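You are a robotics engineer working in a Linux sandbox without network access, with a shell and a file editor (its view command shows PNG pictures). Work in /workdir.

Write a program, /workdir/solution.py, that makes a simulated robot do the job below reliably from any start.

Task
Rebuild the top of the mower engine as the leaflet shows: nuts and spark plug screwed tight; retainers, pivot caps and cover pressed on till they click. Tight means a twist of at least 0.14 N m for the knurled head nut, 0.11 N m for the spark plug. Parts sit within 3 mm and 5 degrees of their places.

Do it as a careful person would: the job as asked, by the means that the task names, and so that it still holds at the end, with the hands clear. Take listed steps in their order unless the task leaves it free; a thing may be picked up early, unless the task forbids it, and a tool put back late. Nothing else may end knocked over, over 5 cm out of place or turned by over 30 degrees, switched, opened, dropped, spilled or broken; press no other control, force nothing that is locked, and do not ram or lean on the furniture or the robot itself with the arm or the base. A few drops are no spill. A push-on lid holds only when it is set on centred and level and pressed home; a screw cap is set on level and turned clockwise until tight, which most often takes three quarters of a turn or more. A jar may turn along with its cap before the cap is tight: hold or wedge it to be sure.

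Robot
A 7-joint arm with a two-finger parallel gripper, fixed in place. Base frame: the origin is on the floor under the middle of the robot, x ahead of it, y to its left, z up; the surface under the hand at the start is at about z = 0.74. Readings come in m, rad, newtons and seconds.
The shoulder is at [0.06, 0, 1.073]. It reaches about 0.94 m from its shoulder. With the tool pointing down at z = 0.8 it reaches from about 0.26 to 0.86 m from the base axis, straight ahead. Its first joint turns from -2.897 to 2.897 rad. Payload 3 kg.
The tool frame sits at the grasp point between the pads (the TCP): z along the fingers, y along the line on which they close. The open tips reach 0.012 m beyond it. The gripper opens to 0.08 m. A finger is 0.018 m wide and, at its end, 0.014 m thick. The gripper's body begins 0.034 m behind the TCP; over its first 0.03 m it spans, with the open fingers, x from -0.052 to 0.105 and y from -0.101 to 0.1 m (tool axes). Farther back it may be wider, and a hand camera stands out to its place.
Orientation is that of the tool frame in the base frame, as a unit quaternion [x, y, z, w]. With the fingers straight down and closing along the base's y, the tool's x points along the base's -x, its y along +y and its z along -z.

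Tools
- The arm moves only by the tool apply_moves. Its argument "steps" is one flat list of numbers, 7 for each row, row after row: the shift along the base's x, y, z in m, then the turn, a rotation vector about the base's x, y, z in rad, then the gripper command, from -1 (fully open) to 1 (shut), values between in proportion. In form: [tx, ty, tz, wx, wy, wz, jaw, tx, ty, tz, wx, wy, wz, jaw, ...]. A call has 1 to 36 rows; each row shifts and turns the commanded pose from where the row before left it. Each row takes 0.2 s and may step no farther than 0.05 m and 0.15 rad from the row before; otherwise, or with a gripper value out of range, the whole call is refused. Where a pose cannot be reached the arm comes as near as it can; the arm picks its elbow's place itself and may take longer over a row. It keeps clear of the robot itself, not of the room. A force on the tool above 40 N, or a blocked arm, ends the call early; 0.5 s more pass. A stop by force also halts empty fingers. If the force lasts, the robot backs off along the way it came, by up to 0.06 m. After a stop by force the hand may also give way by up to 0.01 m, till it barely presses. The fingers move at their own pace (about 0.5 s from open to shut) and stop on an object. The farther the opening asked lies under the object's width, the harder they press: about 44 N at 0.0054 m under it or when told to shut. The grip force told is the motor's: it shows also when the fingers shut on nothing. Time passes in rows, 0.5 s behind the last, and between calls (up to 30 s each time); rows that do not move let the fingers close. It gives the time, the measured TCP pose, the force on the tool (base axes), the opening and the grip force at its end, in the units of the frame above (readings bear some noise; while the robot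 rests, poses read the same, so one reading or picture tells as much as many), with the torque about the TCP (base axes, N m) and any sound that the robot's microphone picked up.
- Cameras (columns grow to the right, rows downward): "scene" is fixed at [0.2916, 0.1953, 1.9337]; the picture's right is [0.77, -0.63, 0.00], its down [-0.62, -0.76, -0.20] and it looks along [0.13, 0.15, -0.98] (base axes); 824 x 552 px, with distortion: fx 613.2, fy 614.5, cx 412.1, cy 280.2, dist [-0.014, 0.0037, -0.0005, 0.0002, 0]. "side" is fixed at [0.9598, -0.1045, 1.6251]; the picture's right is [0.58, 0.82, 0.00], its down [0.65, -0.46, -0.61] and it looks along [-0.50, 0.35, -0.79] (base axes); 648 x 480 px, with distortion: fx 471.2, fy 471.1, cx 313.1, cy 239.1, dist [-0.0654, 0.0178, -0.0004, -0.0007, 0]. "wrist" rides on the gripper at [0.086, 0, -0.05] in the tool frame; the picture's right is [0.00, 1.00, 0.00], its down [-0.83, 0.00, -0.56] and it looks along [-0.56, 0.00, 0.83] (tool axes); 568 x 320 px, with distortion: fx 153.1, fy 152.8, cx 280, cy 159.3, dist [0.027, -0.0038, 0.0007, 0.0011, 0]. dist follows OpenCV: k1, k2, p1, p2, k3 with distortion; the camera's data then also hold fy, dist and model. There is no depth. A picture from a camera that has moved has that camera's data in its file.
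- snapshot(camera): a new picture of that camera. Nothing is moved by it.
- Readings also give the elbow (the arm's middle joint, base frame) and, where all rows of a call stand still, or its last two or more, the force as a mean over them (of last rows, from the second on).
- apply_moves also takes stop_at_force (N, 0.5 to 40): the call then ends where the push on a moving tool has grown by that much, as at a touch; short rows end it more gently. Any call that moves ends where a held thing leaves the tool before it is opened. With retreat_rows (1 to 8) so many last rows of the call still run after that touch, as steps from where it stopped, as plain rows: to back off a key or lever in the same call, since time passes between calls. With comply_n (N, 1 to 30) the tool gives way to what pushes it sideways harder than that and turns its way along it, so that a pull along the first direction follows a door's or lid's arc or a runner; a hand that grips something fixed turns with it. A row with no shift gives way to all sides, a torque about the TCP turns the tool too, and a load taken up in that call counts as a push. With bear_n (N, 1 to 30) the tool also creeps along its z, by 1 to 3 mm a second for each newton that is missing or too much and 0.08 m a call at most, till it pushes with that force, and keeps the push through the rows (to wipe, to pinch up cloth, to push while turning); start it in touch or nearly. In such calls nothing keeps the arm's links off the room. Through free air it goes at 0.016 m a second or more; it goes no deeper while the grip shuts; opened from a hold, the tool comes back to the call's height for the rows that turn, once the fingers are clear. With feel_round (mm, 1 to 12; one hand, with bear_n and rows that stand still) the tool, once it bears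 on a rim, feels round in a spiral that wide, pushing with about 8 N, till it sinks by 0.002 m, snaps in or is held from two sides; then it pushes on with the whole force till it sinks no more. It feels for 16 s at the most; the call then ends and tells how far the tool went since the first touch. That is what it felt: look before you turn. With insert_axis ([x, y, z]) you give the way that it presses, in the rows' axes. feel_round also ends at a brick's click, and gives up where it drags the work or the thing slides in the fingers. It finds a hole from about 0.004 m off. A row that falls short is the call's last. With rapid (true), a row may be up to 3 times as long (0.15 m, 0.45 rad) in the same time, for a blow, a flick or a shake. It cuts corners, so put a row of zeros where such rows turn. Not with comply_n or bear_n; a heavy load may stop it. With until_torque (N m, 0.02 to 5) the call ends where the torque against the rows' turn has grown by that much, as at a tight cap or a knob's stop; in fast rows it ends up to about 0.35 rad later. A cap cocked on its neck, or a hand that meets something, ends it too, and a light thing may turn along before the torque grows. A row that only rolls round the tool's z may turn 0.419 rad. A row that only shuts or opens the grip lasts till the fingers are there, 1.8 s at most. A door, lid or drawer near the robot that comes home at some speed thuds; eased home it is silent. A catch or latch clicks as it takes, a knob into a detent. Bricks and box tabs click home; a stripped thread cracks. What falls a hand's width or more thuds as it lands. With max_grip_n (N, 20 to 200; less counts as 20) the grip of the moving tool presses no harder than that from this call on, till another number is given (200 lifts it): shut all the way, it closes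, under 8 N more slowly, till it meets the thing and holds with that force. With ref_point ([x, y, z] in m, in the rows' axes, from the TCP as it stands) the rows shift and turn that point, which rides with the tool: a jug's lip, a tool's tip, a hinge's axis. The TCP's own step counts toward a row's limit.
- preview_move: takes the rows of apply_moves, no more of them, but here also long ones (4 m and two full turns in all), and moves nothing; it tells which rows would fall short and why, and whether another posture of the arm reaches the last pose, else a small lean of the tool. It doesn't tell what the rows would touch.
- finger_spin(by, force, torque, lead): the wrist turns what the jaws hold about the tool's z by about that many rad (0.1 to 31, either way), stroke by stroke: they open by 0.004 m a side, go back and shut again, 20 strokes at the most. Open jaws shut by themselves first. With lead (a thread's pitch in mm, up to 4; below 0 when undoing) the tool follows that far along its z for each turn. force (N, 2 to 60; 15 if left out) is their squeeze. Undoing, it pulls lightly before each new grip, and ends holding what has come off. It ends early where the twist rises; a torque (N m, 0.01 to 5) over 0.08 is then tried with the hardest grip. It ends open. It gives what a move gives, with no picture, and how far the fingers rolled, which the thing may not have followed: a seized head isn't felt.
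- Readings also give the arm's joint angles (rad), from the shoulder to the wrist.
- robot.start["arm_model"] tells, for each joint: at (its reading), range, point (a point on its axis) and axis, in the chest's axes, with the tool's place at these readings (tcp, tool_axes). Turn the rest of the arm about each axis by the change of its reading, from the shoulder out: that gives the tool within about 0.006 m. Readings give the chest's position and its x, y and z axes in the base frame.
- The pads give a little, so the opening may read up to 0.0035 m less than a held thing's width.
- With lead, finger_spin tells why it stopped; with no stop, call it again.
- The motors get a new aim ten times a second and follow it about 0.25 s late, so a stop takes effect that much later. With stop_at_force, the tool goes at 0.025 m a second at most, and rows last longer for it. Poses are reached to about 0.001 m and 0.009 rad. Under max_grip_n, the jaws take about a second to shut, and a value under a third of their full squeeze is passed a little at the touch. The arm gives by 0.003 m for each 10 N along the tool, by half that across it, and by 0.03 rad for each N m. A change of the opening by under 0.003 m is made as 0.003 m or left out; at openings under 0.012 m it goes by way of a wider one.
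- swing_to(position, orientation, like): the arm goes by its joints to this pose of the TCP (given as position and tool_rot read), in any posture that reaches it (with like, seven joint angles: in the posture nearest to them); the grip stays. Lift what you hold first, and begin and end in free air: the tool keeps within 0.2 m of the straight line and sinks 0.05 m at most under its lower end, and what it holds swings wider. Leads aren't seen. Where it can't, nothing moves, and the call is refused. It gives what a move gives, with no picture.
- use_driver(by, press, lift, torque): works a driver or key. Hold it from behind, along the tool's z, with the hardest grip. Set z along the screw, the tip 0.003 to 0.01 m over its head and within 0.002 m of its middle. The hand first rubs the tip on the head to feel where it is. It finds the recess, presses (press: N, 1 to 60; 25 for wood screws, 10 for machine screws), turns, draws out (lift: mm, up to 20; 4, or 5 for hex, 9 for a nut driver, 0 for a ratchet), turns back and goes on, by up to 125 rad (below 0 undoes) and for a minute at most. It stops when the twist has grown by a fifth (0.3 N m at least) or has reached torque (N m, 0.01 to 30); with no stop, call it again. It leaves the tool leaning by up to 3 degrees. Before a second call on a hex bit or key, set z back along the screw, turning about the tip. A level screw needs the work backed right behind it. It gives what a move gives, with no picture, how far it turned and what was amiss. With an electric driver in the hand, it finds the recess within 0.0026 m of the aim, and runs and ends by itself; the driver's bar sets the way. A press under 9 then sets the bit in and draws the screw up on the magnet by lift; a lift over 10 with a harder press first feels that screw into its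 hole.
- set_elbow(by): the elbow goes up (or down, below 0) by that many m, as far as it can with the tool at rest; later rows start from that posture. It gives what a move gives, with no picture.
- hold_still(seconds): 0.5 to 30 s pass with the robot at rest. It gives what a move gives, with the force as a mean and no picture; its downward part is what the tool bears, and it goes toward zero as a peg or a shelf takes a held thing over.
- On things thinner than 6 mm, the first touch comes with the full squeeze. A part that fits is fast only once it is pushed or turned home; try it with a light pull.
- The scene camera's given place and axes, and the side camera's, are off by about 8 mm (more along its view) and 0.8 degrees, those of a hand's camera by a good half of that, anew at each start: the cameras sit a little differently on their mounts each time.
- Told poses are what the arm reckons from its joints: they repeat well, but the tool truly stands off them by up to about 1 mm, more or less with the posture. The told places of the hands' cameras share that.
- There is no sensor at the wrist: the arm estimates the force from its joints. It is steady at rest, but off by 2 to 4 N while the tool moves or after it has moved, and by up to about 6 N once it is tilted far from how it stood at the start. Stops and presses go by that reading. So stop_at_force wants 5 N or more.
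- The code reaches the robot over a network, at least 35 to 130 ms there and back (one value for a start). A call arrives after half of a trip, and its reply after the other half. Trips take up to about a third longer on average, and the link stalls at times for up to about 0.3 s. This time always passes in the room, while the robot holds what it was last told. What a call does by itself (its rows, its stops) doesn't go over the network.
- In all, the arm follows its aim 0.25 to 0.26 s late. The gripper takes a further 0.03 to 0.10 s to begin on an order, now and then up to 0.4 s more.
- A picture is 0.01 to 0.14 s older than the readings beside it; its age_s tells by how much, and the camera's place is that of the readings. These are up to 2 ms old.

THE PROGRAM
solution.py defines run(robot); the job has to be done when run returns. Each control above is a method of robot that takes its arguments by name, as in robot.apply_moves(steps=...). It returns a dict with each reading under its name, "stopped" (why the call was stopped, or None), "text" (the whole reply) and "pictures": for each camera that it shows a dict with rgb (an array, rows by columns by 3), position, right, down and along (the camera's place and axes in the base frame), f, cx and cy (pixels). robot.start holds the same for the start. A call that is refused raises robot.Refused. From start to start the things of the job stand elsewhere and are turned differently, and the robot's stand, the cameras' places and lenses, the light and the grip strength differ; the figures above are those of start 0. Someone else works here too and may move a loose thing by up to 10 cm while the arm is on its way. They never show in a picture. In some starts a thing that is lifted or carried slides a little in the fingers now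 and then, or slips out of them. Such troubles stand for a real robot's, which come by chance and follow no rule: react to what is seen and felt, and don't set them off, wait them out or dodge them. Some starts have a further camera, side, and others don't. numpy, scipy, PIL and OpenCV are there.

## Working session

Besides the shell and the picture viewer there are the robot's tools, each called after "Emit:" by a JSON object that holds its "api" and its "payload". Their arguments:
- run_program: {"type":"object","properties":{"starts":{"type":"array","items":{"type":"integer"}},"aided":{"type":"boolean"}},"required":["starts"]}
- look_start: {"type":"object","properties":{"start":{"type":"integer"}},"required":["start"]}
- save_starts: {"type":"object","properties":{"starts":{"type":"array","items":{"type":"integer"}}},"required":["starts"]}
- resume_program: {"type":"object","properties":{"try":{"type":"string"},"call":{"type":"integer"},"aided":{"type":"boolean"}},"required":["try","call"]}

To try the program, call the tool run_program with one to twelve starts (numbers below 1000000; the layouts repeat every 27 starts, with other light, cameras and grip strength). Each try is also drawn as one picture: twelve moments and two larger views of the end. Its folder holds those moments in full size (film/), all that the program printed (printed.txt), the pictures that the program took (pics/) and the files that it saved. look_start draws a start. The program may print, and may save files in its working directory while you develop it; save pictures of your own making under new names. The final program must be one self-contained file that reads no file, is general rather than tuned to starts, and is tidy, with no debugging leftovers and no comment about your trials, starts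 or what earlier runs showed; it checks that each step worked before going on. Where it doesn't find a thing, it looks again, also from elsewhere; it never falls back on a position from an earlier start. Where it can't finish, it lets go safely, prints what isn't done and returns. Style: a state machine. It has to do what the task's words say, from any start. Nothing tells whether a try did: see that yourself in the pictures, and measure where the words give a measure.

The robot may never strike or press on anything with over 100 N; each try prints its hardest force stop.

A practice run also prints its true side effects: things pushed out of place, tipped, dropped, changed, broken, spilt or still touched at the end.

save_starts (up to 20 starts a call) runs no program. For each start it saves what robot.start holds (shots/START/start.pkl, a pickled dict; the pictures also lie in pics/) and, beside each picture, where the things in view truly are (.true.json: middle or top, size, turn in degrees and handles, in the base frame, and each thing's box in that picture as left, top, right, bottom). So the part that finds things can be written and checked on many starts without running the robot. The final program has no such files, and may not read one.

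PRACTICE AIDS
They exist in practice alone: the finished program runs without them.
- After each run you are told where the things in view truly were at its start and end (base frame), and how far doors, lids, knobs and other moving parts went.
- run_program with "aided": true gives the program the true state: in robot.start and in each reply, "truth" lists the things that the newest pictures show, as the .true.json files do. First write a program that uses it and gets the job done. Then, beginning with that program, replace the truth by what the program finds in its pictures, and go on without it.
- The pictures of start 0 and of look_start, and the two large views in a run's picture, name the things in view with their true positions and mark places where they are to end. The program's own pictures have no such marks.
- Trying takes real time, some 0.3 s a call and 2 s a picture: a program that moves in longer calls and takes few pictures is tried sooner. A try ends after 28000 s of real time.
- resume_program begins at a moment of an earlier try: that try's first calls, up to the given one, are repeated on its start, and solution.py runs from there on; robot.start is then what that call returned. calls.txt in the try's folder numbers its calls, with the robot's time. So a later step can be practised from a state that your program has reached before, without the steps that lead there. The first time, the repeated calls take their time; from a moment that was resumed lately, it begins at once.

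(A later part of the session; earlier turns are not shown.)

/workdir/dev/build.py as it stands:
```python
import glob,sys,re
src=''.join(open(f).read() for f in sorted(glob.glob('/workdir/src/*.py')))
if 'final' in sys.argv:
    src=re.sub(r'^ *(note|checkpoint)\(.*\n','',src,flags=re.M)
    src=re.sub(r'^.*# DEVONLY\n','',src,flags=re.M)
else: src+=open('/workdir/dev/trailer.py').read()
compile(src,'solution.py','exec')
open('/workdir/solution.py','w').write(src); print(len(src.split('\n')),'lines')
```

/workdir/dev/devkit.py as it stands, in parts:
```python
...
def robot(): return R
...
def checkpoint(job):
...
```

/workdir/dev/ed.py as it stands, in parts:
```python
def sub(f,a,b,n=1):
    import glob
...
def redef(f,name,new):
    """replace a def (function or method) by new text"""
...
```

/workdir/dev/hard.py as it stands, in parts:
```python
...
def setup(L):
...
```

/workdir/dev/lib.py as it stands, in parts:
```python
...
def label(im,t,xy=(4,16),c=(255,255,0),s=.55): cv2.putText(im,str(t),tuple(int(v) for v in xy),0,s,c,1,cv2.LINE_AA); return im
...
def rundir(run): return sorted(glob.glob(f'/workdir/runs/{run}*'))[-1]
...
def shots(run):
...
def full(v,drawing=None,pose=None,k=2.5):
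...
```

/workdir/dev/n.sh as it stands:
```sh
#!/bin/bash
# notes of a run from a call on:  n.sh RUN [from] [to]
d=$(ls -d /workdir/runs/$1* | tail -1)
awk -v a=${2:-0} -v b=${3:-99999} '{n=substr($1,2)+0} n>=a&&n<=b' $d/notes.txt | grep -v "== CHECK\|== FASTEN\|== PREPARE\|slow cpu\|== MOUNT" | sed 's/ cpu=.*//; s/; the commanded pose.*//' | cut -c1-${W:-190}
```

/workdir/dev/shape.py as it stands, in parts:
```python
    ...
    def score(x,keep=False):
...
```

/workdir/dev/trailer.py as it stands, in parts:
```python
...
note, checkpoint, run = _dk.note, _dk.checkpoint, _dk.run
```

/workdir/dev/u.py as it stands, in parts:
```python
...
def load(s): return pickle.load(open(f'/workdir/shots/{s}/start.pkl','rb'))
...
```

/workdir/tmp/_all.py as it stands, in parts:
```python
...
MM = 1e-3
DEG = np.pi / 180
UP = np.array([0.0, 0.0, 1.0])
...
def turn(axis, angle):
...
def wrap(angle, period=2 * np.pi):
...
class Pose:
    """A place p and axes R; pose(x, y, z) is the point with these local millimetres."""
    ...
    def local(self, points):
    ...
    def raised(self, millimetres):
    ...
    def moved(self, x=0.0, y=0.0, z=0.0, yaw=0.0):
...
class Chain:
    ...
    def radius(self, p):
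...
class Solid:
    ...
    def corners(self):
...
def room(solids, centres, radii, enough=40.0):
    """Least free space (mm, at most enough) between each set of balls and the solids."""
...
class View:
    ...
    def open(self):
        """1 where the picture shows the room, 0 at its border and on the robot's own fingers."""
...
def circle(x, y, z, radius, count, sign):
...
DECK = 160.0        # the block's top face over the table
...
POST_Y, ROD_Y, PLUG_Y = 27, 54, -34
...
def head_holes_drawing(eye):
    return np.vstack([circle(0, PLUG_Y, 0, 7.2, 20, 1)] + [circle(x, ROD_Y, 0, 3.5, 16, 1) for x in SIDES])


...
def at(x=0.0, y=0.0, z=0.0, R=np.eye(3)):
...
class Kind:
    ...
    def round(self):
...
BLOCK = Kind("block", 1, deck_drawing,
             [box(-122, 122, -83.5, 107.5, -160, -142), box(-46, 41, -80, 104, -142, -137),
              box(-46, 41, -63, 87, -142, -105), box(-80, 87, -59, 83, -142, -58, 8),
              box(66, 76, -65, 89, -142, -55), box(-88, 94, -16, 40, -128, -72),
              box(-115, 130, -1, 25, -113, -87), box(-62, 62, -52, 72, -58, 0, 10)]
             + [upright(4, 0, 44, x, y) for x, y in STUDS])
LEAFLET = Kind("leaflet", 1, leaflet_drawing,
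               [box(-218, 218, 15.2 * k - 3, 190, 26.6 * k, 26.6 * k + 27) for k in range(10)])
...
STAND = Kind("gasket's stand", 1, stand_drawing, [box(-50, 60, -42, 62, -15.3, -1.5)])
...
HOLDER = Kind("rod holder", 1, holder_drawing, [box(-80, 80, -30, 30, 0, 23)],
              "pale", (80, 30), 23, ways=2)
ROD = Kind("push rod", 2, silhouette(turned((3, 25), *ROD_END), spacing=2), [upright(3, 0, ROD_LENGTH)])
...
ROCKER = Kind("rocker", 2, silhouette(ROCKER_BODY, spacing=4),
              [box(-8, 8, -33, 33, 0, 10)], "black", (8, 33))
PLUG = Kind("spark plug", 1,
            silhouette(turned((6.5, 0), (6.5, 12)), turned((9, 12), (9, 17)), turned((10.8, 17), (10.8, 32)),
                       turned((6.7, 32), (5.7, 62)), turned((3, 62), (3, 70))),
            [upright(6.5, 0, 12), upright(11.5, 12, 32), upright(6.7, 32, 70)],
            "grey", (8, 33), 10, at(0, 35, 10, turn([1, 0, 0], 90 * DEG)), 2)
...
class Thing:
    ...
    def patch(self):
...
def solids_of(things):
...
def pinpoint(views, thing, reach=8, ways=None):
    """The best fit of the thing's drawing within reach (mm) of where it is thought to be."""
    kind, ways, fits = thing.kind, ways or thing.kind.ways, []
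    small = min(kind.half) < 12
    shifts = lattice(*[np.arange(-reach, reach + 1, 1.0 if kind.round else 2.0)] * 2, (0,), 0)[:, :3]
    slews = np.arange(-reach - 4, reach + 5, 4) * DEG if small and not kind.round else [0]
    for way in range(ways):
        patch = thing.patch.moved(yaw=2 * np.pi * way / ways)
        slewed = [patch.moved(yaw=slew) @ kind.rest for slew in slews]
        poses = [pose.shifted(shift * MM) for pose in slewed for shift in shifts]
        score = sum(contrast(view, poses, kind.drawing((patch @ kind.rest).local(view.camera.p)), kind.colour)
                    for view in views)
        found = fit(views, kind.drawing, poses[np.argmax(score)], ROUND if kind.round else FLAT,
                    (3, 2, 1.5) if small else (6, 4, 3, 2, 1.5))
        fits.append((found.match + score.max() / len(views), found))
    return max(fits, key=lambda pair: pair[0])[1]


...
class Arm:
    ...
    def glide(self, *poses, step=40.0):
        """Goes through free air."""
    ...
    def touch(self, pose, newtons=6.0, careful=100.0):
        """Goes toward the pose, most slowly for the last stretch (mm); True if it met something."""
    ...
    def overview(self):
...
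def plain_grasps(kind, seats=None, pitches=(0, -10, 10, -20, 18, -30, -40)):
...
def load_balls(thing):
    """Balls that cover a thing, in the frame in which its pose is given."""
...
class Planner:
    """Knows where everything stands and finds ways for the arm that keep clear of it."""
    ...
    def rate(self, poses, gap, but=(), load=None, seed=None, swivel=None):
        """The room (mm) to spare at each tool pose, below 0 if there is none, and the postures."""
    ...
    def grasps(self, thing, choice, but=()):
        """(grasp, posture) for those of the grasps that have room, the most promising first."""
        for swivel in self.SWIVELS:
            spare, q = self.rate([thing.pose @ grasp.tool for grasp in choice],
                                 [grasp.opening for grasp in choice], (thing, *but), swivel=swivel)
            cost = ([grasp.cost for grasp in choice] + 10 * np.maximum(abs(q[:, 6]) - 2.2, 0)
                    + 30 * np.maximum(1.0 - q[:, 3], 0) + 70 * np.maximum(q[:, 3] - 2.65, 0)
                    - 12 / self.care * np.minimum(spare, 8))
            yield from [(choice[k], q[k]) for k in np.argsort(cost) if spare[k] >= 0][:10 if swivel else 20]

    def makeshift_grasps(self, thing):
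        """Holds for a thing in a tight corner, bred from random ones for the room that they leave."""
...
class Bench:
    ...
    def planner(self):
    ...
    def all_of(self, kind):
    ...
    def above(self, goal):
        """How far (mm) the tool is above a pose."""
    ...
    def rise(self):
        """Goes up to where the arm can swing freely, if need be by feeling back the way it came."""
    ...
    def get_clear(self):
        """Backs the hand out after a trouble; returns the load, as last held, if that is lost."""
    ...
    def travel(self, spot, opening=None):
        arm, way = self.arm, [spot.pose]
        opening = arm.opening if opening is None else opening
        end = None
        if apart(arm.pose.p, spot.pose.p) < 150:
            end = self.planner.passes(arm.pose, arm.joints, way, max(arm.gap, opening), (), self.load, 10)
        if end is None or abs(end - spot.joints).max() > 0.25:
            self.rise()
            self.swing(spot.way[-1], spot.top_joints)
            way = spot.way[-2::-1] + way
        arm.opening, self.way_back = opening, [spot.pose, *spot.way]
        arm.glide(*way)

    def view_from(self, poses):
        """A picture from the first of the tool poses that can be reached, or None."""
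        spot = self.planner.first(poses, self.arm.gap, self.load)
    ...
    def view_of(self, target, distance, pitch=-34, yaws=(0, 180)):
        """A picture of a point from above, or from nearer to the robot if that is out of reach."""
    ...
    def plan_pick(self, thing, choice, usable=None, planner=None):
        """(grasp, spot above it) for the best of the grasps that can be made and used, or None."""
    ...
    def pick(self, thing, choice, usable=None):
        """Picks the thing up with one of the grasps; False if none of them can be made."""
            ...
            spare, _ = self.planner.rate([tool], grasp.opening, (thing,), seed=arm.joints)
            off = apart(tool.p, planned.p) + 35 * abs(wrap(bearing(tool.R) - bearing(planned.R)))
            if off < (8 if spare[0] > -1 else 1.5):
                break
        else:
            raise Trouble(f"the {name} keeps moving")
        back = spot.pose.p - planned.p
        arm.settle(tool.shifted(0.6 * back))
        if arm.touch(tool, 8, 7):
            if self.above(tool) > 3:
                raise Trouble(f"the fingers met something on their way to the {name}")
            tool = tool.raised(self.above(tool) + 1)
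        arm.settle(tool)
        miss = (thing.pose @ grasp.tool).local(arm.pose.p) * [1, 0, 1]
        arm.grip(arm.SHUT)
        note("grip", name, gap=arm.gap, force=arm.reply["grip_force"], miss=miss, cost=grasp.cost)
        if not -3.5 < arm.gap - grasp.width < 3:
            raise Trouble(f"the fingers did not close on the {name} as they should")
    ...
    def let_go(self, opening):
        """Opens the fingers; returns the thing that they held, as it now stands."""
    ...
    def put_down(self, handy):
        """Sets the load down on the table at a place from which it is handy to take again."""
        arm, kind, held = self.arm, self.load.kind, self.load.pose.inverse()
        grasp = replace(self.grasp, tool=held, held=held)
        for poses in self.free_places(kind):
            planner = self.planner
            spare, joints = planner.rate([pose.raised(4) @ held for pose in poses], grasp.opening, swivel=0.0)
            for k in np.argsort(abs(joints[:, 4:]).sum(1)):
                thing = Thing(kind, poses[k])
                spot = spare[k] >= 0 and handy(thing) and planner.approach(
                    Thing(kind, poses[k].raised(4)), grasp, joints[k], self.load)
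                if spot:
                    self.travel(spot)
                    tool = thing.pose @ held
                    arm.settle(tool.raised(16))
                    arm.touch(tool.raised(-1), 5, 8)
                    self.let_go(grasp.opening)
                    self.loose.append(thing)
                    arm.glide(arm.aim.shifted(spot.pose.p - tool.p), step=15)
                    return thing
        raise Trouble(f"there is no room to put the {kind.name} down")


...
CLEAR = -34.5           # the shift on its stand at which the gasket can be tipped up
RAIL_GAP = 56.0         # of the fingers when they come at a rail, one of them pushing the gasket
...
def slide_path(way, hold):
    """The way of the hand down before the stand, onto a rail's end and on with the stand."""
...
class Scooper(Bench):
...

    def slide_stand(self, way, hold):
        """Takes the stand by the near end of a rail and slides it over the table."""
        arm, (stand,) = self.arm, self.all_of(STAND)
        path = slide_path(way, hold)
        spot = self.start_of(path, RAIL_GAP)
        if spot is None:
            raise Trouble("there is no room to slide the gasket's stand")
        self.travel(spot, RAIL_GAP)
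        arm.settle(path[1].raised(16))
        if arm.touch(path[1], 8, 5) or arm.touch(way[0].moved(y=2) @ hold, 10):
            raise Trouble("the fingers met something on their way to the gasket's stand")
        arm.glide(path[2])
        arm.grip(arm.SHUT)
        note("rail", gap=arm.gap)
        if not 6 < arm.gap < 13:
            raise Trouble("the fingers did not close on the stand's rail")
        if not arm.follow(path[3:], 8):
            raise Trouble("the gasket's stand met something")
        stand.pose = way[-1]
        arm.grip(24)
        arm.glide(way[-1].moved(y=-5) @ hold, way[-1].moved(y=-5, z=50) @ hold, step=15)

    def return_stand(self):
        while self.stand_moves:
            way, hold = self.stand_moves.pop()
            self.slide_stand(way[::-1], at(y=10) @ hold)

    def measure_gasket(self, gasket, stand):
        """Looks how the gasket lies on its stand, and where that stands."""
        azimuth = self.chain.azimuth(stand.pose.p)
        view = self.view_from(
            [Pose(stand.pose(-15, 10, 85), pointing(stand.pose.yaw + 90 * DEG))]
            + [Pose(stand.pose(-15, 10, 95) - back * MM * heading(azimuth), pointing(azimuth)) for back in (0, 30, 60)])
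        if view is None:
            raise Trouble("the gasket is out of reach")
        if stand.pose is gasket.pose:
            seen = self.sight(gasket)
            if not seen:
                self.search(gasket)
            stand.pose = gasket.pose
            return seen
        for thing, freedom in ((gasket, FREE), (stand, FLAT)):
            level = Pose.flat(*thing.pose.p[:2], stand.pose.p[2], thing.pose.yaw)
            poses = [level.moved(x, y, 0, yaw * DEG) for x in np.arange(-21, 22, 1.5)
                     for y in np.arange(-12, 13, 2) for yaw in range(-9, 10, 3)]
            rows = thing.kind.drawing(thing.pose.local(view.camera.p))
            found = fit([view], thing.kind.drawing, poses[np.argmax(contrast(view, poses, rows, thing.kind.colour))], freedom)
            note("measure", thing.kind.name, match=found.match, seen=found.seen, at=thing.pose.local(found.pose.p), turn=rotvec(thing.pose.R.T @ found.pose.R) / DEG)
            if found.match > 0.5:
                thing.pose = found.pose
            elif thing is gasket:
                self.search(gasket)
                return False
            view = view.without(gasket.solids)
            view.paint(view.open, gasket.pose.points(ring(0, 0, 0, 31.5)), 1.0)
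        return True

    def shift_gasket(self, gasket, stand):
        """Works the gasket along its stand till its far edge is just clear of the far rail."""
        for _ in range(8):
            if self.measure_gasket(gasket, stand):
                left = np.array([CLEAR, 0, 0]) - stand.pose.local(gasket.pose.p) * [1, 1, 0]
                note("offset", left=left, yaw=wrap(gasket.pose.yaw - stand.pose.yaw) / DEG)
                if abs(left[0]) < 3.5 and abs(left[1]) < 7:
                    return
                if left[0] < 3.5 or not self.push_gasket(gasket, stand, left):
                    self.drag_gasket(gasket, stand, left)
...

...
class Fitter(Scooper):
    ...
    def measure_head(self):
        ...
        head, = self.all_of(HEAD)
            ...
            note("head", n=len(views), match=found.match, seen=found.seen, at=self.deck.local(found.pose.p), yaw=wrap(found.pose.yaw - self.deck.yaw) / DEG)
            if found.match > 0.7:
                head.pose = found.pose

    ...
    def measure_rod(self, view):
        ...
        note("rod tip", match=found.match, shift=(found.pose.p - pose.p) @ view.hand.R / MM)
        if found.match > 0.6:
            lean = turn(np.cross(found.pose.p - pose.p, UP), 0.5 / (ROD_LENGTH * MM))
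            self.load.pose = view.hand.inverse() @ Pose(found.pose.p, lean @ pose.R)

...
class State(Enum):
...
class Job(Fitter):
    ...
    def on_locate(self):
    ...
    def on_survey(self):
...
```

View /workdir/tmp/a.png

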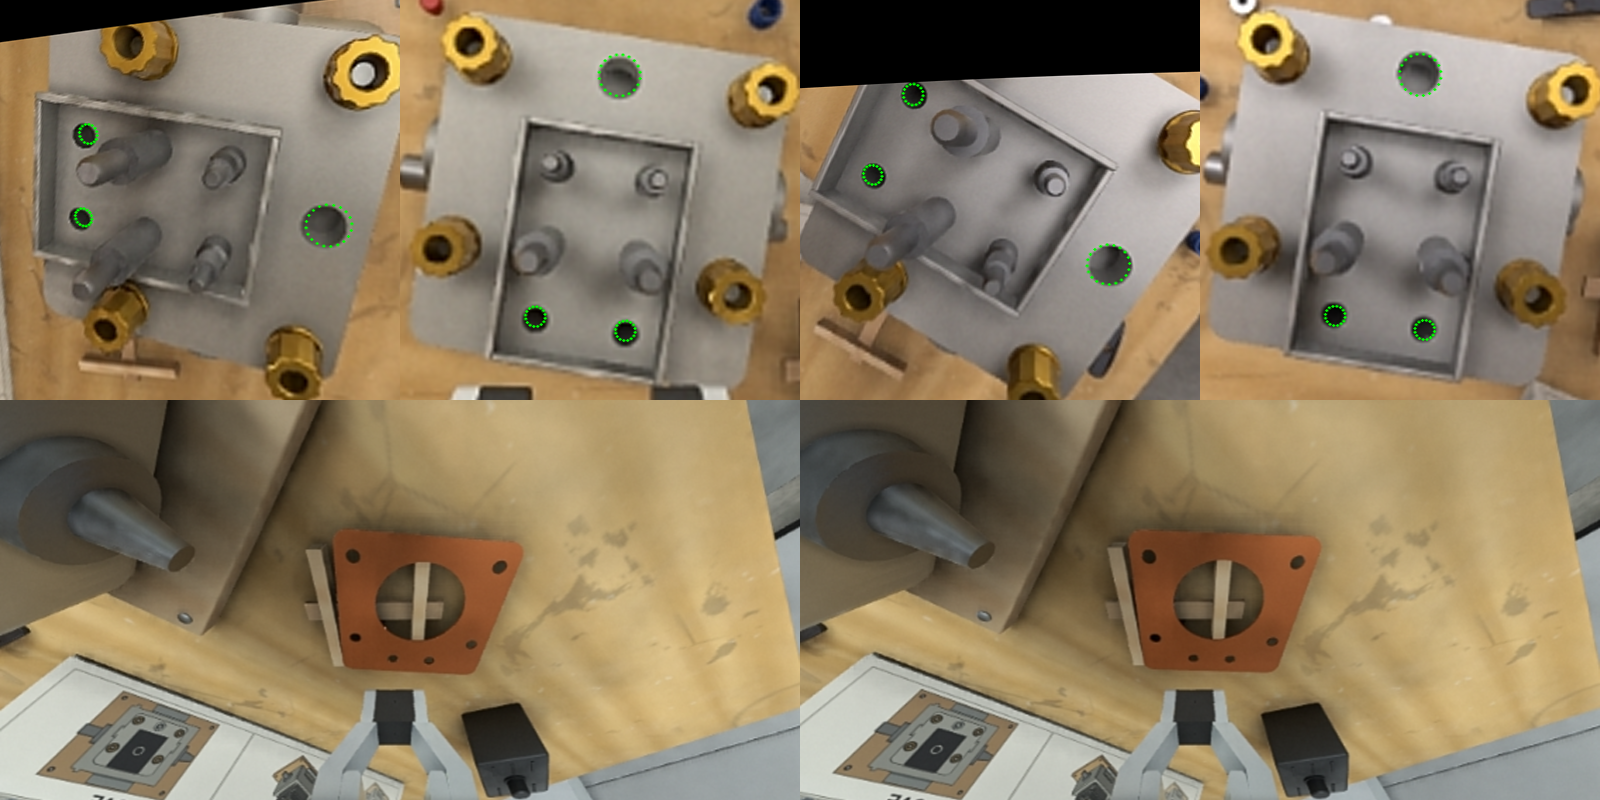

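```bash
cd /workdir; cat > tmp/x4.py <<'E'
import sys; sys.path.insert(0,'/workdir/dev')
from lib import *
np.set_printoptions(precision=2,suppress=True,linewidth=200)
S=shots('056_start25')
ims=[full(S[i],k=1.3) for i in (26,37)]
cv2.imwrite('tmp/a.png',np.hstack(ims)[...,::-1])
for run,c in (('056_start25',247),('056_start62',177)):
    job=pickle.load(open(glob.glob(rundir(run)+'/ck/%04d_PREPARE.pkl'%c)[0],'rb'))
    print(len(job.stand_moves))
    way,hold=job.stand_moves[-1]; (s,)=job.all_of(STAND)
    print(way[-1].local(s.pose.p), (s.pose.yaw-way[-1].yaw)/DEG, len(way))
    path=slide_path(way[::-1],at(y=10)@hold)
    for sw in job.planner.SWIVELS[:3]:
        sp,q=job.planner.rate(path,RAIL_GAP,(s,),swivel=sw); print(sw,sp,q[0],q[:,3].min())
    for t in job.things:
        if t is not s:
            sp,q=Planner(job.chain,job.level,[t]).rate(path,RAIL_GAP,swivel=0.0)
            if sp.min()<10: print('  ',t.kind.name,sp)
E
python tmp/x4.py; dev/n.sh 056_start25 94 232 | grep -v "measure gasket" | cut -c1-150
```

```text
1
[ -1.   -16.41   0.  ] -0.17000351234962638 8
0.0 [21.09 -6.79 11.05 12.95 17.85 27.17 31.77 24.9  16.59 17.12] [1.   0.56 0.   2.02 0.   0.56 0.28] 1.5637246157740596
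0.45 [21.09 -6.79 11.05 12.95 17.85 27.17 31.77 24.9  16.59 17.12] [ 0.28  0.74  0.73  1.97 -0.75  0.72  0.76] 1.5286931671493487
-0.45 [21.09 -6.79 11.05 12.95 17.85 27.17 31.77 24.9  16.59 17.12] [ 1.71  0.74 -0.73  1.97  0.75  0.72 -0.2 ] 1.5285657345579844
   block [21.09 -6.79 11.05 12.95 17.85 27.17 31.77 37.48 40.   27.29]
1
[-1.79 -4.93  0.  ] -0.40999409887686294 8
0.0 [ 15.4  -12.79   8.33   9.49  16.14  27.18  32.4   40.    40.    40.  ] [ 1.08  0.69  0.    1.86 -0.09  0.38  0.23] 0.0
0.45 [  1.22 -12.79 -15.05  -0.03  15.43  27.18  32.4   40.    40.    40.  ] [ 0.47  0.84  0.65  1.8  -0.93  0.59  0.74] 0.0
-0.45 [ 15.4  -12.79   8.33   9.49  16.14  27.18  32.4   40.    40.    40.  ] [ 1.7   0.85 -0.64  1.81  0.83  0.54 -0.35] 0.0
   block [ 15.4  -12.79   8.33   9.49  16.14  27.18  32.4   40.    40.    40.  ]
[94 v19 t177] sight gasket match=0.38 seen=1.00 share=0.57 moved=15.3
[98 v20 t189] search gasket moved=14.9
[98 v20 t189] TROUBLE the gasket has been moved 
[98 v20 t189] == RECOVER gasket
[104 v22 t204] sight gasket match=0.85 seen=1.00 share=0.74 moved=0.49
[111 v22 t218] rail gap=9.0
[114 v22 t227] == FETCH gasket
[116 v23 t228] offset left=(-36.4,-36.0,0.00) yaw=-2.9
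[119 v23 t234] gasket touch above=0.10
[125 v24 t247] offset left=(-9.6,-10.6,0.00) yaw=-3.6
[130 v24 t255] gasket touch above=0.10
[134 v25 t260] offset left=(0.23,-0.77,0.00) yaw=-4.9
[139 v26 t273] leaning slant=0.00 match=0.36 seen=0.97 edge=(5.0,34.5,-0.26) turn=(1.32,51.9,1.14) foot=(35.2,8.8,-5.5)
[140 v26 t279] TROUBLE the gasket did not tip up 
[140 v26 t279] == RECOVER gasket
[141 v26 t282] == SURVEY gasket
[169 v33 t332] == FETCH gasket
[173 v34 t354] offset left=(-14.9,-1.55,0.00) yaw=-2.2
[176 v34 t359] gasket touch above=0.10
[180 v35 t364] offset left=(-5.9,-1.77,0.00) yaw=-2.3
[183 v35 t370] gasket touch above=0.10
[187 v36 t374] offset left=(-1.63,-0.07,0.00) yaw=-2.5
[192 v37 t388] leaning slant=0.00 match=0.29 seen=0.97 edge=(-4.6,42.0,15.4) turn=(1.43,46.4,-0.90) foot=(46.8,13.8,-15.2)
[193 v37 t393] TROUBLE the gasket did not tip up 
[193 v37 t393] == RECOVER gasket
[194 v37 t396] == FETCH gasket
[198 v38 t404] offset left=(-13.4,-0.63,0.00) yaw=-0.85
[202 v38 t411] gasket touch above=0.30
[206 v39 t416] offset left=(-6.6,-1.21,0.00) yaw=-0.25
[209 v39 t421] gasket touch above=0.20
[213 v40 t426] offset left=(-0.40,0.50,0.00) yaw=-0.58
[220 v41 t442] leaning slant=0.00 match=0.82 seen=0.97 edge=(-0.00,38.6,5.1) turn=(-0.15,48.8,0.57) foot=(39.2,10.9,-8.4)
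[222 v41 t445] pinch gap=0.80
[222 v41 t445] held tcp=(-59.0,10.0,-0.75)
[228 v43 t455] held gasket aimed=0.89 match=0.87 at=(1.23,-0.45,0.07) turn=-0.46 steep=0.99
[232 v43 t463] gasket stop x=0 y=0 above=43.2
```

View /workdir/tmp/a.png

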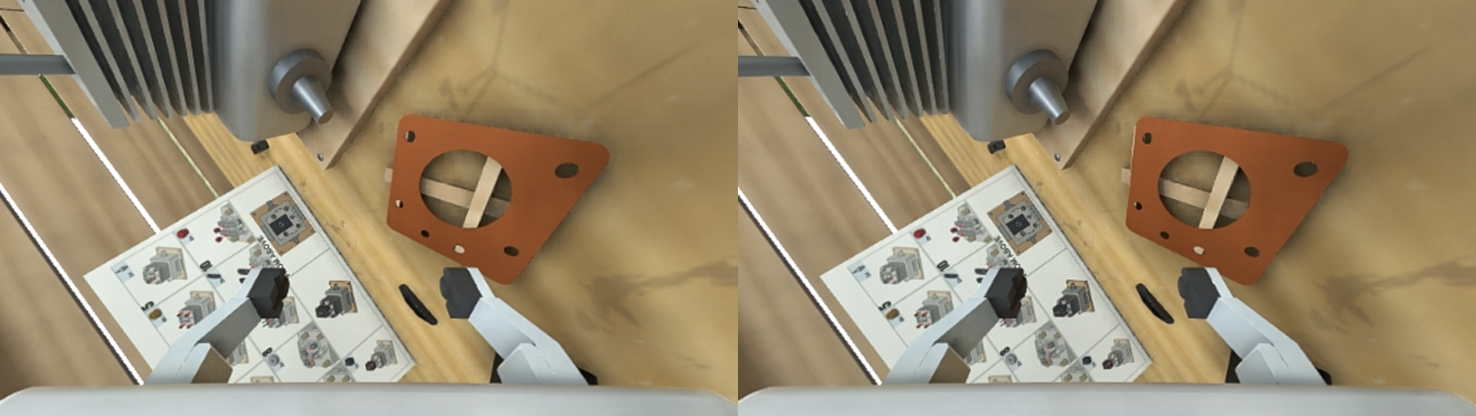

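```bash
cd /workdir; cat > tmp/e2.py <<'E'
import sys; sys.path.insert(0,'/workdir/dev')
from ed import *
sub('j','''            if found.match > 0.7:
                head.pose''','''            if found.match > 0.55:
                head.pose''')
sub('e','circle(x, ROD_Y, 0, 3.5, 16, 1)','circle(x, ROD_Y, 0, 3.7, 16, 1)')
sub('j','''        if found.match > 0.6:
            lean =''','''        if found.match > 0.5:
            lean =''')
sub('f','fits.append((found.match + score.max() / len(views), found))','fits.append((found.match + score.max() / len(views) + 0.04 * (way == 0), found))')
sub('i','''        if end is None or abs(end - spot.joints).max() > 0.25:''','''        if end is None or abs(end - spot.joints).max() > 0.25 or abs(end - arm.joints).max() > 1.0:''')
sub('i','''        arm.glide(*way)

''','''        arm.glide(*way)
        note("drift", planned=spot.joints, got=arm.joints) if abs(arm.joints - spot.joints)[[0, 2]].max() > 0.2 else None

''')
sub('i','''        if arm.touch(tool, 8, 7):
            if self.above(tool) > 3:''','''        if arm.touch(tool, 8, 7) and (self.above(tool) < 3 or arm.touch(tool, 8, 7)):
            if self.above(tool) > 3:''')
sub('i','np.argsort(abs(joints[:, 4:]).sum(1))','np.argsort(abs(joints[:, 4:] - [0, 0.9, 0]) @ [1, 2, 0.5])')
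sub('h','''                    - 12 / self.care * np.minimum(spare, 8))''','''                    + 40 * np.maximum(0.3 - abs(q[:, 5]), 0) - 12 / self.care * np.minimum(spare, 8))''')
redef('ik','slide_path','''
def slide_path(way, hold, lead=28):
    """The way of the hand down before the stand, onto a rail's end and on with the stand."""
    before = way[0].moved(y=-lead) @ hold
    return [before.raised(50), before] + [pose @ hold for pose in way]
''')
sub('ik','def slide_stand(self, way, hold):','def slide_stand(self, way, hold, lead=28):')
sub('ik','''        path = slide_path(way, hold)
''','''        path = slide_path(way, hold, lead)
''')
sub('ik','''            self.slide_stand(way[::-1], at(y=10) @ hold)''','''            self.slide_stand([self.all_of(STAND)[0].pose] + way[-2::-1], at(y=10) @ hold, 0)''')
sub('ik','''                left = np.array([CLEAR, 0, 0]) - stand.pose.local(gasket.pose.p) * [1, 1, 0]
''','''                askew = min(40 * abs(wrap(gasket.pose.yaw - stand.pose.yaw)), 2)
                left = np.array([CLEAR - askew, 0, 0]) - stand.pose.local(gasket.pose.p) * [1, 1, 0]
''')
sub('ik','if abs(left[0]) < 3.5 and abs(left[1]) < 7:','if -3 < left[0] < 3.5 - askew and abs(left[1]) < 7:')
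sub('ik','if left[0] < 3.5 or not self.push_gasket','if left[0] < 3.5 - askew or not self.push_gasket')
E
python tmp/e2.py; cat dev/hard.py; cat tmp/h3.py; cat tmp/hook_topple.py; cat dev/trailer.py
```

```text
import sys,time; sys.path.insert(0,'/workdir/dev')
from lib import *
job=loadjob('045_start2',112)
def setup(L):
    deck,m=calib(L); T=things(L); job.level=deck(z=-DECK)[2]; job.chain.effort=0
    g=[t for t in T if t.kind is GASKET][0]
    job.deck=deck; job.fixed=[t for t in T if t.kind in (BLOCK,LEAFLET,HOLDER)]+[Thing(STAND,g.pose)]; job.loose=[t for t in T if t not in job.fixed and t is not g]; job.mounted=[]; job.load=None
    for h in job.all_of(HOLDER): job.loose+=[Thing(ROD,h.pose.moved(x,0,5)) for x in ROD_SLOTS]
    return job
if __name__=='__main__':
  for L in map(int,sys.argv[1:]):
    setup(L); deck=job.deck
    ahead=[Thing(HEAD,deck.raised(HEAD_TOP)),Thing(PLUG,deck.moved(0,PLUG_Y,HEAD_TOP-12))]
    rods=job.all_of(ROD)
    for t in job.loose:
        if t.kind is ROD: continue
        job.chain.effort=0; t0=time.time()
        def ok(things,choice,care=6.0):
            job.chain.effort=0
            try: return int(bool(job.plan_pick(t,choice,planner=Planner(job.chain,job.level,things,care))))
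            except Trouble: return 'E'
        if t.kind is not HEAD and ok(job.fixed+ahead+rods,plain_grasps(t.kind))==1: continue
        if t.kind is HEAD and ok(job.fixed+rods,plain_grasps(t.kind))==1: continue
        mk=makeshift_grasps(t.kind)
        print(L,t.kind.name,deck.local(t.patch.p)[:2].round(),'yaw %.0f'%(wrap(t.patch.yaw-deck.yaw)/DEG),'r %.2f'%job.chain.radius(t.pose.p),'az %.0f'%(wrap(job.chain.azimuth(t.pose.p)-deck.yaw)/DEG),'plain/no head',ok(job.fixed+rods,plain_grasps(t.kind)),'mk6',ok(job.fixed+rods,mk),'mk2.5',ok(job.fixed+rods,mk,2.5),'norods+head',ok(job.fixed+ahead,plain_grasps(t.kind)),ok(job.fixed+ahead,mk,2.5),'%.0fs'%(time.time()-t0),flush=True)
import sys,time; sys.path.insert(0,'/workdir/dev')
from hard import *
for L,name,xy in [((5,'pivot cap',(105,132)),(11,'rocker',(-22,149)),(12,'spark plug',(307,165)),(5,'retainer',(178,120))),((17,'pivot cap',(141,0)),(18,'retainer',(150,35)),(18,'pivot cap',(435,126)),(5,'spark plug',(-26,-100)),(25,'pivot cap',(155,-22)))][int(sys.argv[1])]:
    job=setup(L); deck=job.deck
    t=min([t for t in job.loose if t.kind.name==name],key=lambda t:apart(t.patch.p,deck(*xy)))
    things_=job.fixed+job.all_of(ROD)
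    for care in (6,2.5):
        pl=Planner(job.chain,job.level,things_,care); job.chain.effort=0; t0=time.time()
        mk=pl.makeshift_grasps(t); t1=time.time()
        plan=mk and job.plan_pick(t,mk,planner=pl)
        print('L',L,name,care,'plan',bool(plan),'%.0f+%.0fs'%(t1-t0,time.time()-t1),flush=True)
        if plan:
            g=plan[0]; P=t.pose@g.tool; print('    bearing %.0f'%(wrap(bearing(P.R)-deck.yaw)/DEG),'z',(deck.R.T@P.R[:,2]).round(2),'opening %.1f'%g.opening,'cost %.0f'%g.cost,'turn',(rotvec(g.tool.R.T@g.held.R)/DEG).round(),'tcp z %.1f'%((P.p[2]-job.level)/MM),plan[1].joints.round(1)); break
job.on_locate(); job.on_survey()
dice=np.random.default_rng(int(abs(job.deck.p[0])*1e5))
def tell(t):
    tr=job.arm.robot.r.snapshot(camera='wrist').get('truth') or []
    tr=[x for x in tr if apart(np.array(x['centre']),t.patch.p)<25]
    note('TRUTH',t.kind.name,'seen tilt %.0f'%(t.kind.rest.tilt/DEG),[(x['name'],x.get('tilt'),round(apart(np.array(x['centre']),t.patch.p),1)) for x in tr])
for kind,wrong in ((NUT,0),(CAP,0),(SPRING,0),(ROCKER,0),(NUT,1),(CAP,1)):
  try:
    checkpoint(job)
    seats=SEATS[kind][1:] if kind is ROCKER else None
    for thing in [t for t in job.loose if t.kind is kind]:
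        if job.pick(thing,plain_grasps(kind,seats,(18,))): break
    else: note('NOPICK',kind.name); continue
    job.rise()
    for poses in job.free_places(kind):
        spot=job.planner.first([Pose(p.p+UP*.065,pointing(p.yaw,-60*DEG)) for p in poses],40,job.load)
        if spot: break
    job.travel(spot)
    lost=job.let_go(min(job.arm.gap+14,80)); job.rise()
    lost.pose=Pose.flat(*lost.patch.p[:2],job.level,lost.patch.yaw)@lost.kind.rest
    job.loose.append(lost); job.search(lost); tell(lost)
    if wrong and lost.kind.righted and not lost.kind.round:
        keep=tipping_grasps
        def tipping_grasps(k): 
            return [replace(g,tool=k.rest.inverse()@at(R=turn(UP,np.pi))@k.rest@g.tool) for g in keep(k)]
        try:
            if not job.tip_up(lost): note('NO WRONG')
        finally: tipping_grasps=keep
        lost=job.loose[-1]; tell(lost)
    for _ in range(5):
        if not lost.kind.righted: break
        try:
            if not job.tip_up(lost): job.relocate(lost)
        except Trouble as e:
            note('TROUBLE',e); job.get_clear()
            if job.load: job.set_aside()
        lost=job.loose[-1]; tell(lost)
  except Trouble as e:
    note('TROUBLE',e); job.get_clear()
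    if job.load: job.put_down(lambda t:True)
job.rise()
job.state=State.DONE


# ---- development only
import sys as _sys
_sys.path.insert(0, '/workdir/dev')
import devkit as _dk
_dk.G = globals()
note, checkpoint, run = _dk.note, _dk.checkpoint, _dk.run
```

```bash
cd /workdir; for d in runs/05[3-6]_*; do n=$(grep -c "\] grip " $d/notes.txt); k=$(awk '/\] grip /{g=$5" "$6} /\] pinch/{g="gasket"} /left the tool/{printf "%s; ", g}' $d/notes.txt | sed 's/gap=[0-9.]*//g'); [ -n "$k" ] && echo "$(basename $d) $n: $k"; done; ls -d runs/05[3-6]_* | wc -l; grep -h "left the tool" runs/05[3-6]*/notes.txt | head -3 | cut -c1-400
```

```text
054_start10 23: head ; 
054_start13 30: nut ; nut ; nut ; retainer ; 
055_start17 16: head ; nut ; 
055_start18 30: nut ; nut ; spring ; 
055_start21 2: rocker ; gasket; 
055_start22 31: nut ; nut ; nut ; rocker ; pivot cap; 
055_start4 24: rocker ; 
056_start16 23: rocker ; cover ; 
056_start25 27: head ; 
36
[134 v23 t235] !! {'stopped': 'stopped in row 6: the held thing left the tool; the commanded pose is now the measured one', 'stopped in row 6': 'the held thing left the tool; the commanded pose is now the measured one'}
[231 v33 t424] !! {'stopped': 'stopped in row 8: the held thing left the tool; the commanded pose is now the measured one', 'heard': 'thud', 'stopped in row 8': 'the held thing left the tool; the commanded pose is now the measured one'}
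[389 v40 t686] !! {'stopped': 'the held thing left the tool; the commanded pose is now the measured one', 'heard': 'thud'}
```

```bash
cd /workdir; cat > tmp/x5.py <<'E'
import sys; sys.path.insert(0,'/workdir/dev')
from hard import *
np.set_printoptions(precision=2,suppress=True,linewidth=200)
ims=[]
for L in (11,12):
    job=setup(L); deck=job.deck
    im=np.full((560,1000,3),255,np.uint8)
    def px(p): 
        l=deck.local(p); return (int(500+l[0]*0.95),int(350-l[1]*0.95))
    for t in job.things:
        for s in t.solids:
            c=s.corners(); h=cv2.convexHull(np.int32([px(p) for p in c])); cv2.polylines(im,[h],True,(0,0,0) if t.kind in (BLOCK,LEAFLET,HOLDER) else (200,0,0),1)
        label(im,t.kind.name[:6],px(t.patch.p),(0,100,0),.4)
        print(L,t.kind.name,deck.local(t.patch.p)[:2].round(),'yaw %.0f'%(wrap(t.patch.yaw-deck.yaw)/DEG),'r %.3f'%job.chain.radius(t.pose.p)) if t.kind in (ROCKER,PLUG,HOLDER,LEAFLET,BLOCK) else 0
    sh=px(job.chain.shoulder); print('shoulder',deck.local(job.chain.shoulder))
    for r in (0.6,0.7,0.8,0.85): cv2.circle(im,sh,int(r*950),(0,0,255),1)
    ims.append(im)
cv2.imwrite('tmp/a.png',np.vstack(ims)[...,::-1])
E
python tmp/x5.py
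```

```text
11 block [0. 0.] yaw 0 r 0.647
11 leaflet [-249.  185.] yaw 0 r 0.850
11 rod holder [161. 164.] yaw -31 r 0.837
11 rocker [-22. 149.] yaw 96 r 0.794
11 rocker [-321.  110.] yaw 157 r 0.798
11 spark plug [423. -22.] yaw 79 r 0.771
shoulder [ -58.53 -644.05  174.09]
12 block [0. 0.] yaw 0 r 0.628
12 leaflet [-185.  271.] yaw 6 r 0.908
12 rod holder [276. 110.] yaw 18 r 0.804
12 rocker [-342.  151.] yaw 108 r 0.831
12 rocker [-502. -110.] yaw -153 r 0.687
12 spark plug [307. 165.] yaw -89 r 0.883
shoulder [ -48.48 -626.44  172.43]
```

View /workdir/tmp/a.png

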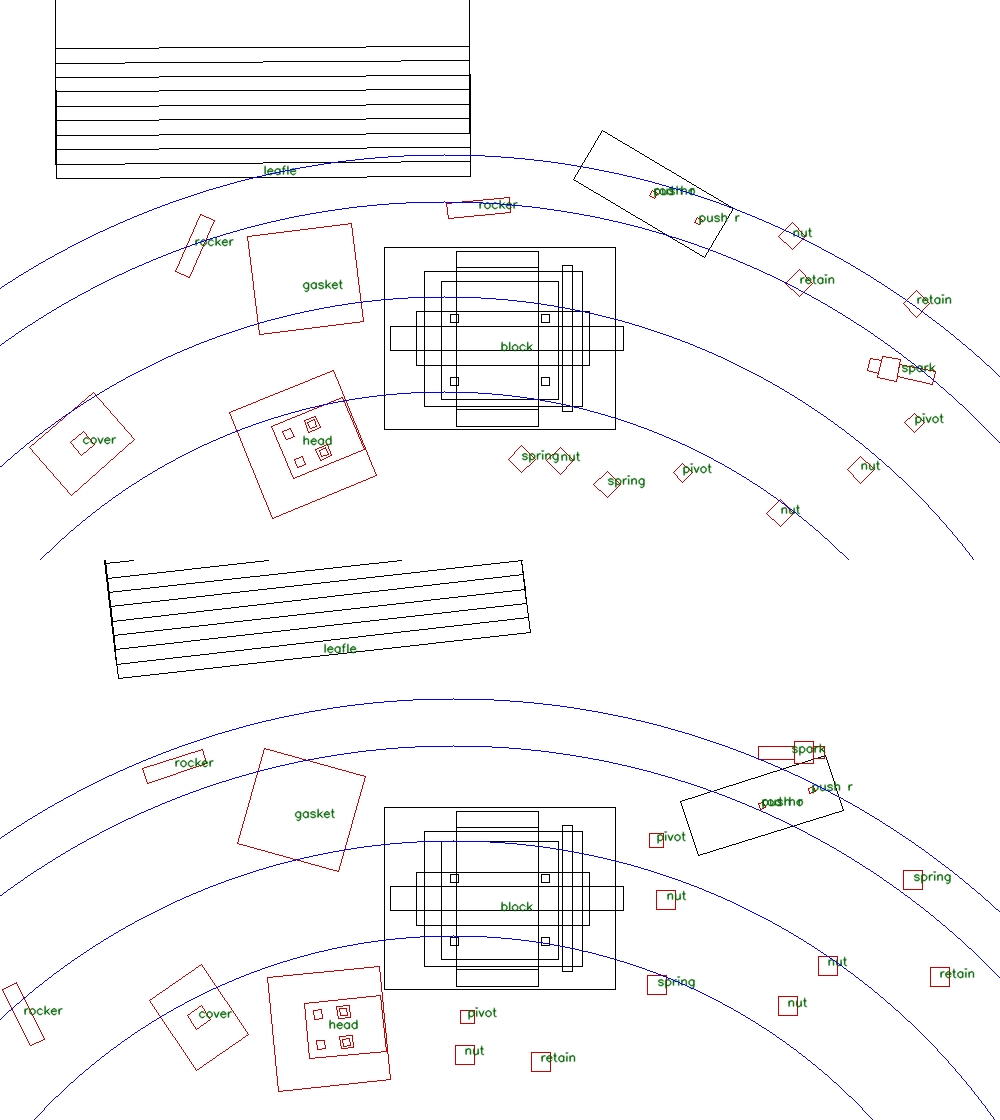

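```bash
cd /workdir; cat > tmp/syn.py <<'E'
import sys,time; sys.path.insert(0,'/workdir/dev')
from hard import *
np.set_printoptions(precision=2,suppress=True,linewidth=200)
half=int(sys.argv[1]); dice=np.random.default_rng(half)
pool=[]; rmax={}; gaps=[]
for L in range(27):
    job=setup(L)
    for t in job.loose:
        if t.kind is not ROD:
            pool.append((t.kind,job.deck.local(t.patch.p)[:2])); rmax[t.kind]=max(rmax.get(t.kind,0),job.chain.radius(t.patch.p))
            gaps.append([room(f.solids,load_balls(t)[None,:,:3]*MM,np.zeros(1),99)[0] for f in job.fixed if f.kind in (BLOCK,LEAFLET,HOLDER)])
if half==0: print({k.name:round(v,2) for k,v in rmax.items()}); print(np.sort(np.array(gaps),0)[:12].T)
bad=[]; n=0; t00=time.time()
while time.time()-t00<500:
    L=dice.integers(27); job=setup(L); fixed=job.fixed[:-1]+job.all_of(ROD)
    for _ in range(12):
        kind,xy=pool[dice.integers(len(pool))]
        t=Thing(kind,Pose(job.deck(*(xy+dice.normal(size=2)*15),-DECK),turn(UP,dice.random()*7))@kind.rest)
        r=job.chain.radius(t.patch.p)
        if r>rmax[kind]+.005 or r<.24 or room(solids_of(fixed),load_balls(t)[None,:,:3]*MM,np.zeros(1))[0]<9: continue
        n+=1
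        def ok(things,mk=False,care=6.0):
            job.chain.effort=0; pl=Planner(job.chain,job.level,things,care)
            try: return int(bool(job.plan_pick(t,pl.makeshift_grasps(t) if mk else plain_grasps(kind),planner=pl)))
            except (Trouble,ValueError): return 0
        if ok(fixed) or ok(fixed,True,2.5): continue
        res=[ok(T) or 2*ok(T,True,2.5) for T in ([f for f in fixed if f.kind not in (HOLDER,ROD)],[f for f in fixed if f.kind is not LEAFLET])]
        print(n,L,kind.name,job.deck.local(t.patch.p)[:2].round(),'yaw %.0f r %.2f'%(wrap(t.patch.yaw-job.deck.yaw)/DEG,r),'noholder,noleaflet',res,flush=True)
        bad.append((L,kind.name,t.pose.p,t.pose.R,res))
print('n',n,'bad',len(bad)); pickle.dump(bad,open(f'/workdir/tmp/bad{half}.pkl','wb'))
E
(OMP_NUM_THREADS=1 python tmp/syn.py 0 > tmp/syn0.txt 2>&1 &) ; OMP_NUM_THREADS=1 python tmp/syn.py 1 > tmp/syn1.txt 2>&1; sleep 8; cat tmp/syn0.txt tmp/syn1.txt | grep -v bred | cut -c1-220
```

```text
{'head': np.float64(0.67), 'cover': np.float64(0.86), 'rocker': np.float64(0.85), 'spark plug': np.float64(0.87), 'nut': np.float64(0.86), 'spring': np.float64(0.85), 'pivot cap': np.float64(0.88), 'retainer': np.float64
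[[-2.2   3.07  3.46  4.4   5.08  5.5  11.62 11.93 12.09 12.37 13.62 14.  ]
 [16.59 23.87 26.05 26.26 32.64 34.23 36.68 38.25 44.46 48.16 51.53 54.45]
 [-3.8  -0.2   1.53  5.17  5.94 18.69 20.93 22.5  22.62 25.06 25.29 29.77]]
Traceback (most recent call last):
  File "/workdir/tmp/syn.py", line 26, in <module>
    if ok(fixed) or ok(fixed,True,2.5): continue
                    ~~^^^^^^^^^^^^^^^^
  File "/workdir/tmp/syn.py", line 24, in ok
    try: return int(bool(job.plan_pick(t,pl.makeshift_grasps(t) if mk else plain_grasps(kind),planner=pl)))
                         ~~~~~~~~~~~~~^^^^^^^^^^^^^^^^^^^^^^^^^^^^^^^^^^^^^^^^^^^^^^^^^^^^^^^^^^^^^^^^^^^
  File "/workdir/tmp/_all.py", line 1598, in plan_pick
    for grasp, joints in planner.grasps(thing, choice):
                         ~~~~~~~~~~~~~~^^^^^^^^^^^^^^^
  File "/workdir/tmp/_all.py", line 1316, in grasps
    spare, q = self.rate([thing.pose @ grasp.tool for grasp in choice],
               ~~~~~~~~~^^^^^^^^^^^^^^^^^^^^^^^^^^^^^^^^^^^^^^^^^^^^^^^
  File "/workdir/tmp/_all.py", line 1252, in rate
    radii = balls[0, :, 3]
            ~~~~~^^^^^^^^^
IndexError: too many indices for array: array is 1-dimensional, but 3 were indexed
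Traceback (most recent call last):
  File "/workdir/tmp/syn.py", line 26, in <module>
    if ok(fixed) or ok(fixed,True,2.5): continue
                    ~~^^^^^^^^^^^^^^^^
  File "/workdir/tmp/syn.py", line 24, in ok
    try: return int(bool(job.plan_pick(t,pl.makeshift_grasps(t) if mk else plain_grasps(kind),planner=pl)))
                         ~~~~~~~~~~~~~^^^^^^^^^^^^^^^^^^^^^^^^^^^^^^^^^^^^^^^^^^^^^^^^^^^^^^^^^^^^^^^^^^^
  File "/workdir/tmp/_all.py", line 1598, in plan_pick
    for grasp, joints in planner.grasps(thing, choice):
                         ~~~~~~~~~~~~~~^^^^^^^^^^^^^^^
  File "/workdir/tmp/_all.py", line 1316, in grasps
    spare, q = self.rate([thing.pose @ grasp.tool for grasp in choice],
               ~~~~~~~~~^^^^^^^^^^^^^^^^^^^^^^^^^^^^^^^^^^^^^^^^^^^^^^^
  File "/workdir/tmp/_all.py", line 1252, in rate
    radii = balls[0, :, 3]
            ~~~~~^^^^^^^^^
IndexError: too many indices for array: array is 1-dimensional, but 3 were indexed
```

```bash
cd /workdir; sed -i 's/except (Trouble,ValueError): return 0/except (Trouble,ValueError,LookupError): return 0/' tmp/syn.py; (OMP_NUM_THREADS=1 python tmp/syn.py 0 > tmp/syn0.txt 2>&1 &) ; OMP_NUM_THREADS=1 python tmp/syn.py 1 > tmp/syn1.txt 2>&1; sleep 15; cat tmp/syn0.txt tmp/syn1.txt | grep -v "bred\|^\[\|^ \[\|^{" | cut -c1-220
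```

```text
98 11 nut [-18. 160.] yaw 41 r 0.81 noholder,noleaflet [0, 0]
936 11 retainer [179.  92.] yaw -109 r 0.77 noholder,noleaflet [1, 0]
937 11 pivot cap [ 86. 153.] yaw -9 r 0.81 noholder,noleaflet [0, 0]
1289 2 retainer [ 13. 174.] yaw 112 r 0.80 noholder,noleaflet [0, 2]
1669 11 spark plug [-53. 148.] yaw 115 r 0.79 noholder,noleaflet [0, 0]
2005 2 pivot cap [ 54. 216.] yaw 167 r 0.84 noholder,noleaflet [0, 0]
2045 5 pivot cap [ 54. 154.] yaw -125 r 0.80 noholder,noleaflet [0, 0]
n 2190 bad 7
367 12 pivot cap [ 71. 212.] yaw 167 r 0.85 noholder,noleaflet [0, 0]
395 2 retainer [ -2. 184.] yaw -130 r 0.81 noholder,noleaflet [0, 0]
648 5 spark plug [321. 121.] yaw -20 r 0.86 noholder,noleaflet [1, 0]
738 9 spring [ -36. -115.] yaw -164 r 0.31 noholder,noleaflet [0, 0]
778 26 pivot cap [370. 195.] yaw 131 r 0.88 noholder,noleaflet [1, 0]
813 12 pivot cap [270. 180.] yaw -151 r 0.87 noholder,noleaflet [1, 0]
985 11 pivot cap [ 41. 170.] yaw 175 r 0.82 noholder,noleaflet [0, 0]
n 1056 bad 7
```

```bash
cd /workdir; cat > tmp/hook.py <<'E'
job.on_locate(); job.on_survey()
dice=np.random.default_rng(int(abs(job.deck.p[0])*1e5))
for k,rod in enumerate(job.all_of(ROD)):
  try:
    checkpoint(job)
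    was=rod.pose
    if not job.pick(rod,plain_grasps(ROD)): note('NOPICK'); continue
    if k==0:
        job.arm.glide(job.arm.aim.raised(-dice.choice([30,10])))
    else:
        job.rise()
    h=(job.arm.pose@job.load.pose).p[2]-was.p[2]
    lost=job.let_go(16)
    job.arm.robot.hold_still(seconds=3.0)
    job.rise()
    v=job.view_of(lost.pose.p*[1,1,0]+job.level*UP,290)
    job.arm.overview()
    tr=job.arm.robot.r.snapshot(camera='scene').get('truth') or []
    note('DROP',h=h*1e3,at=job.deck.local(lost.pose.p))
    for x in tr:
        if x['name']=='push rod': note('TRUTH',job.deck.local(np.array(x['centre'])).round(),{a:b for a,b in x.items() if a not in ('name','centre','box')})
  except Trouble as e:
    note('TROUBLE',e); job.get_clear()
checkpoint(job)
job.rise()
job.state=State.DONE
E
python dev/build.py
```

```text
2546 lines
```

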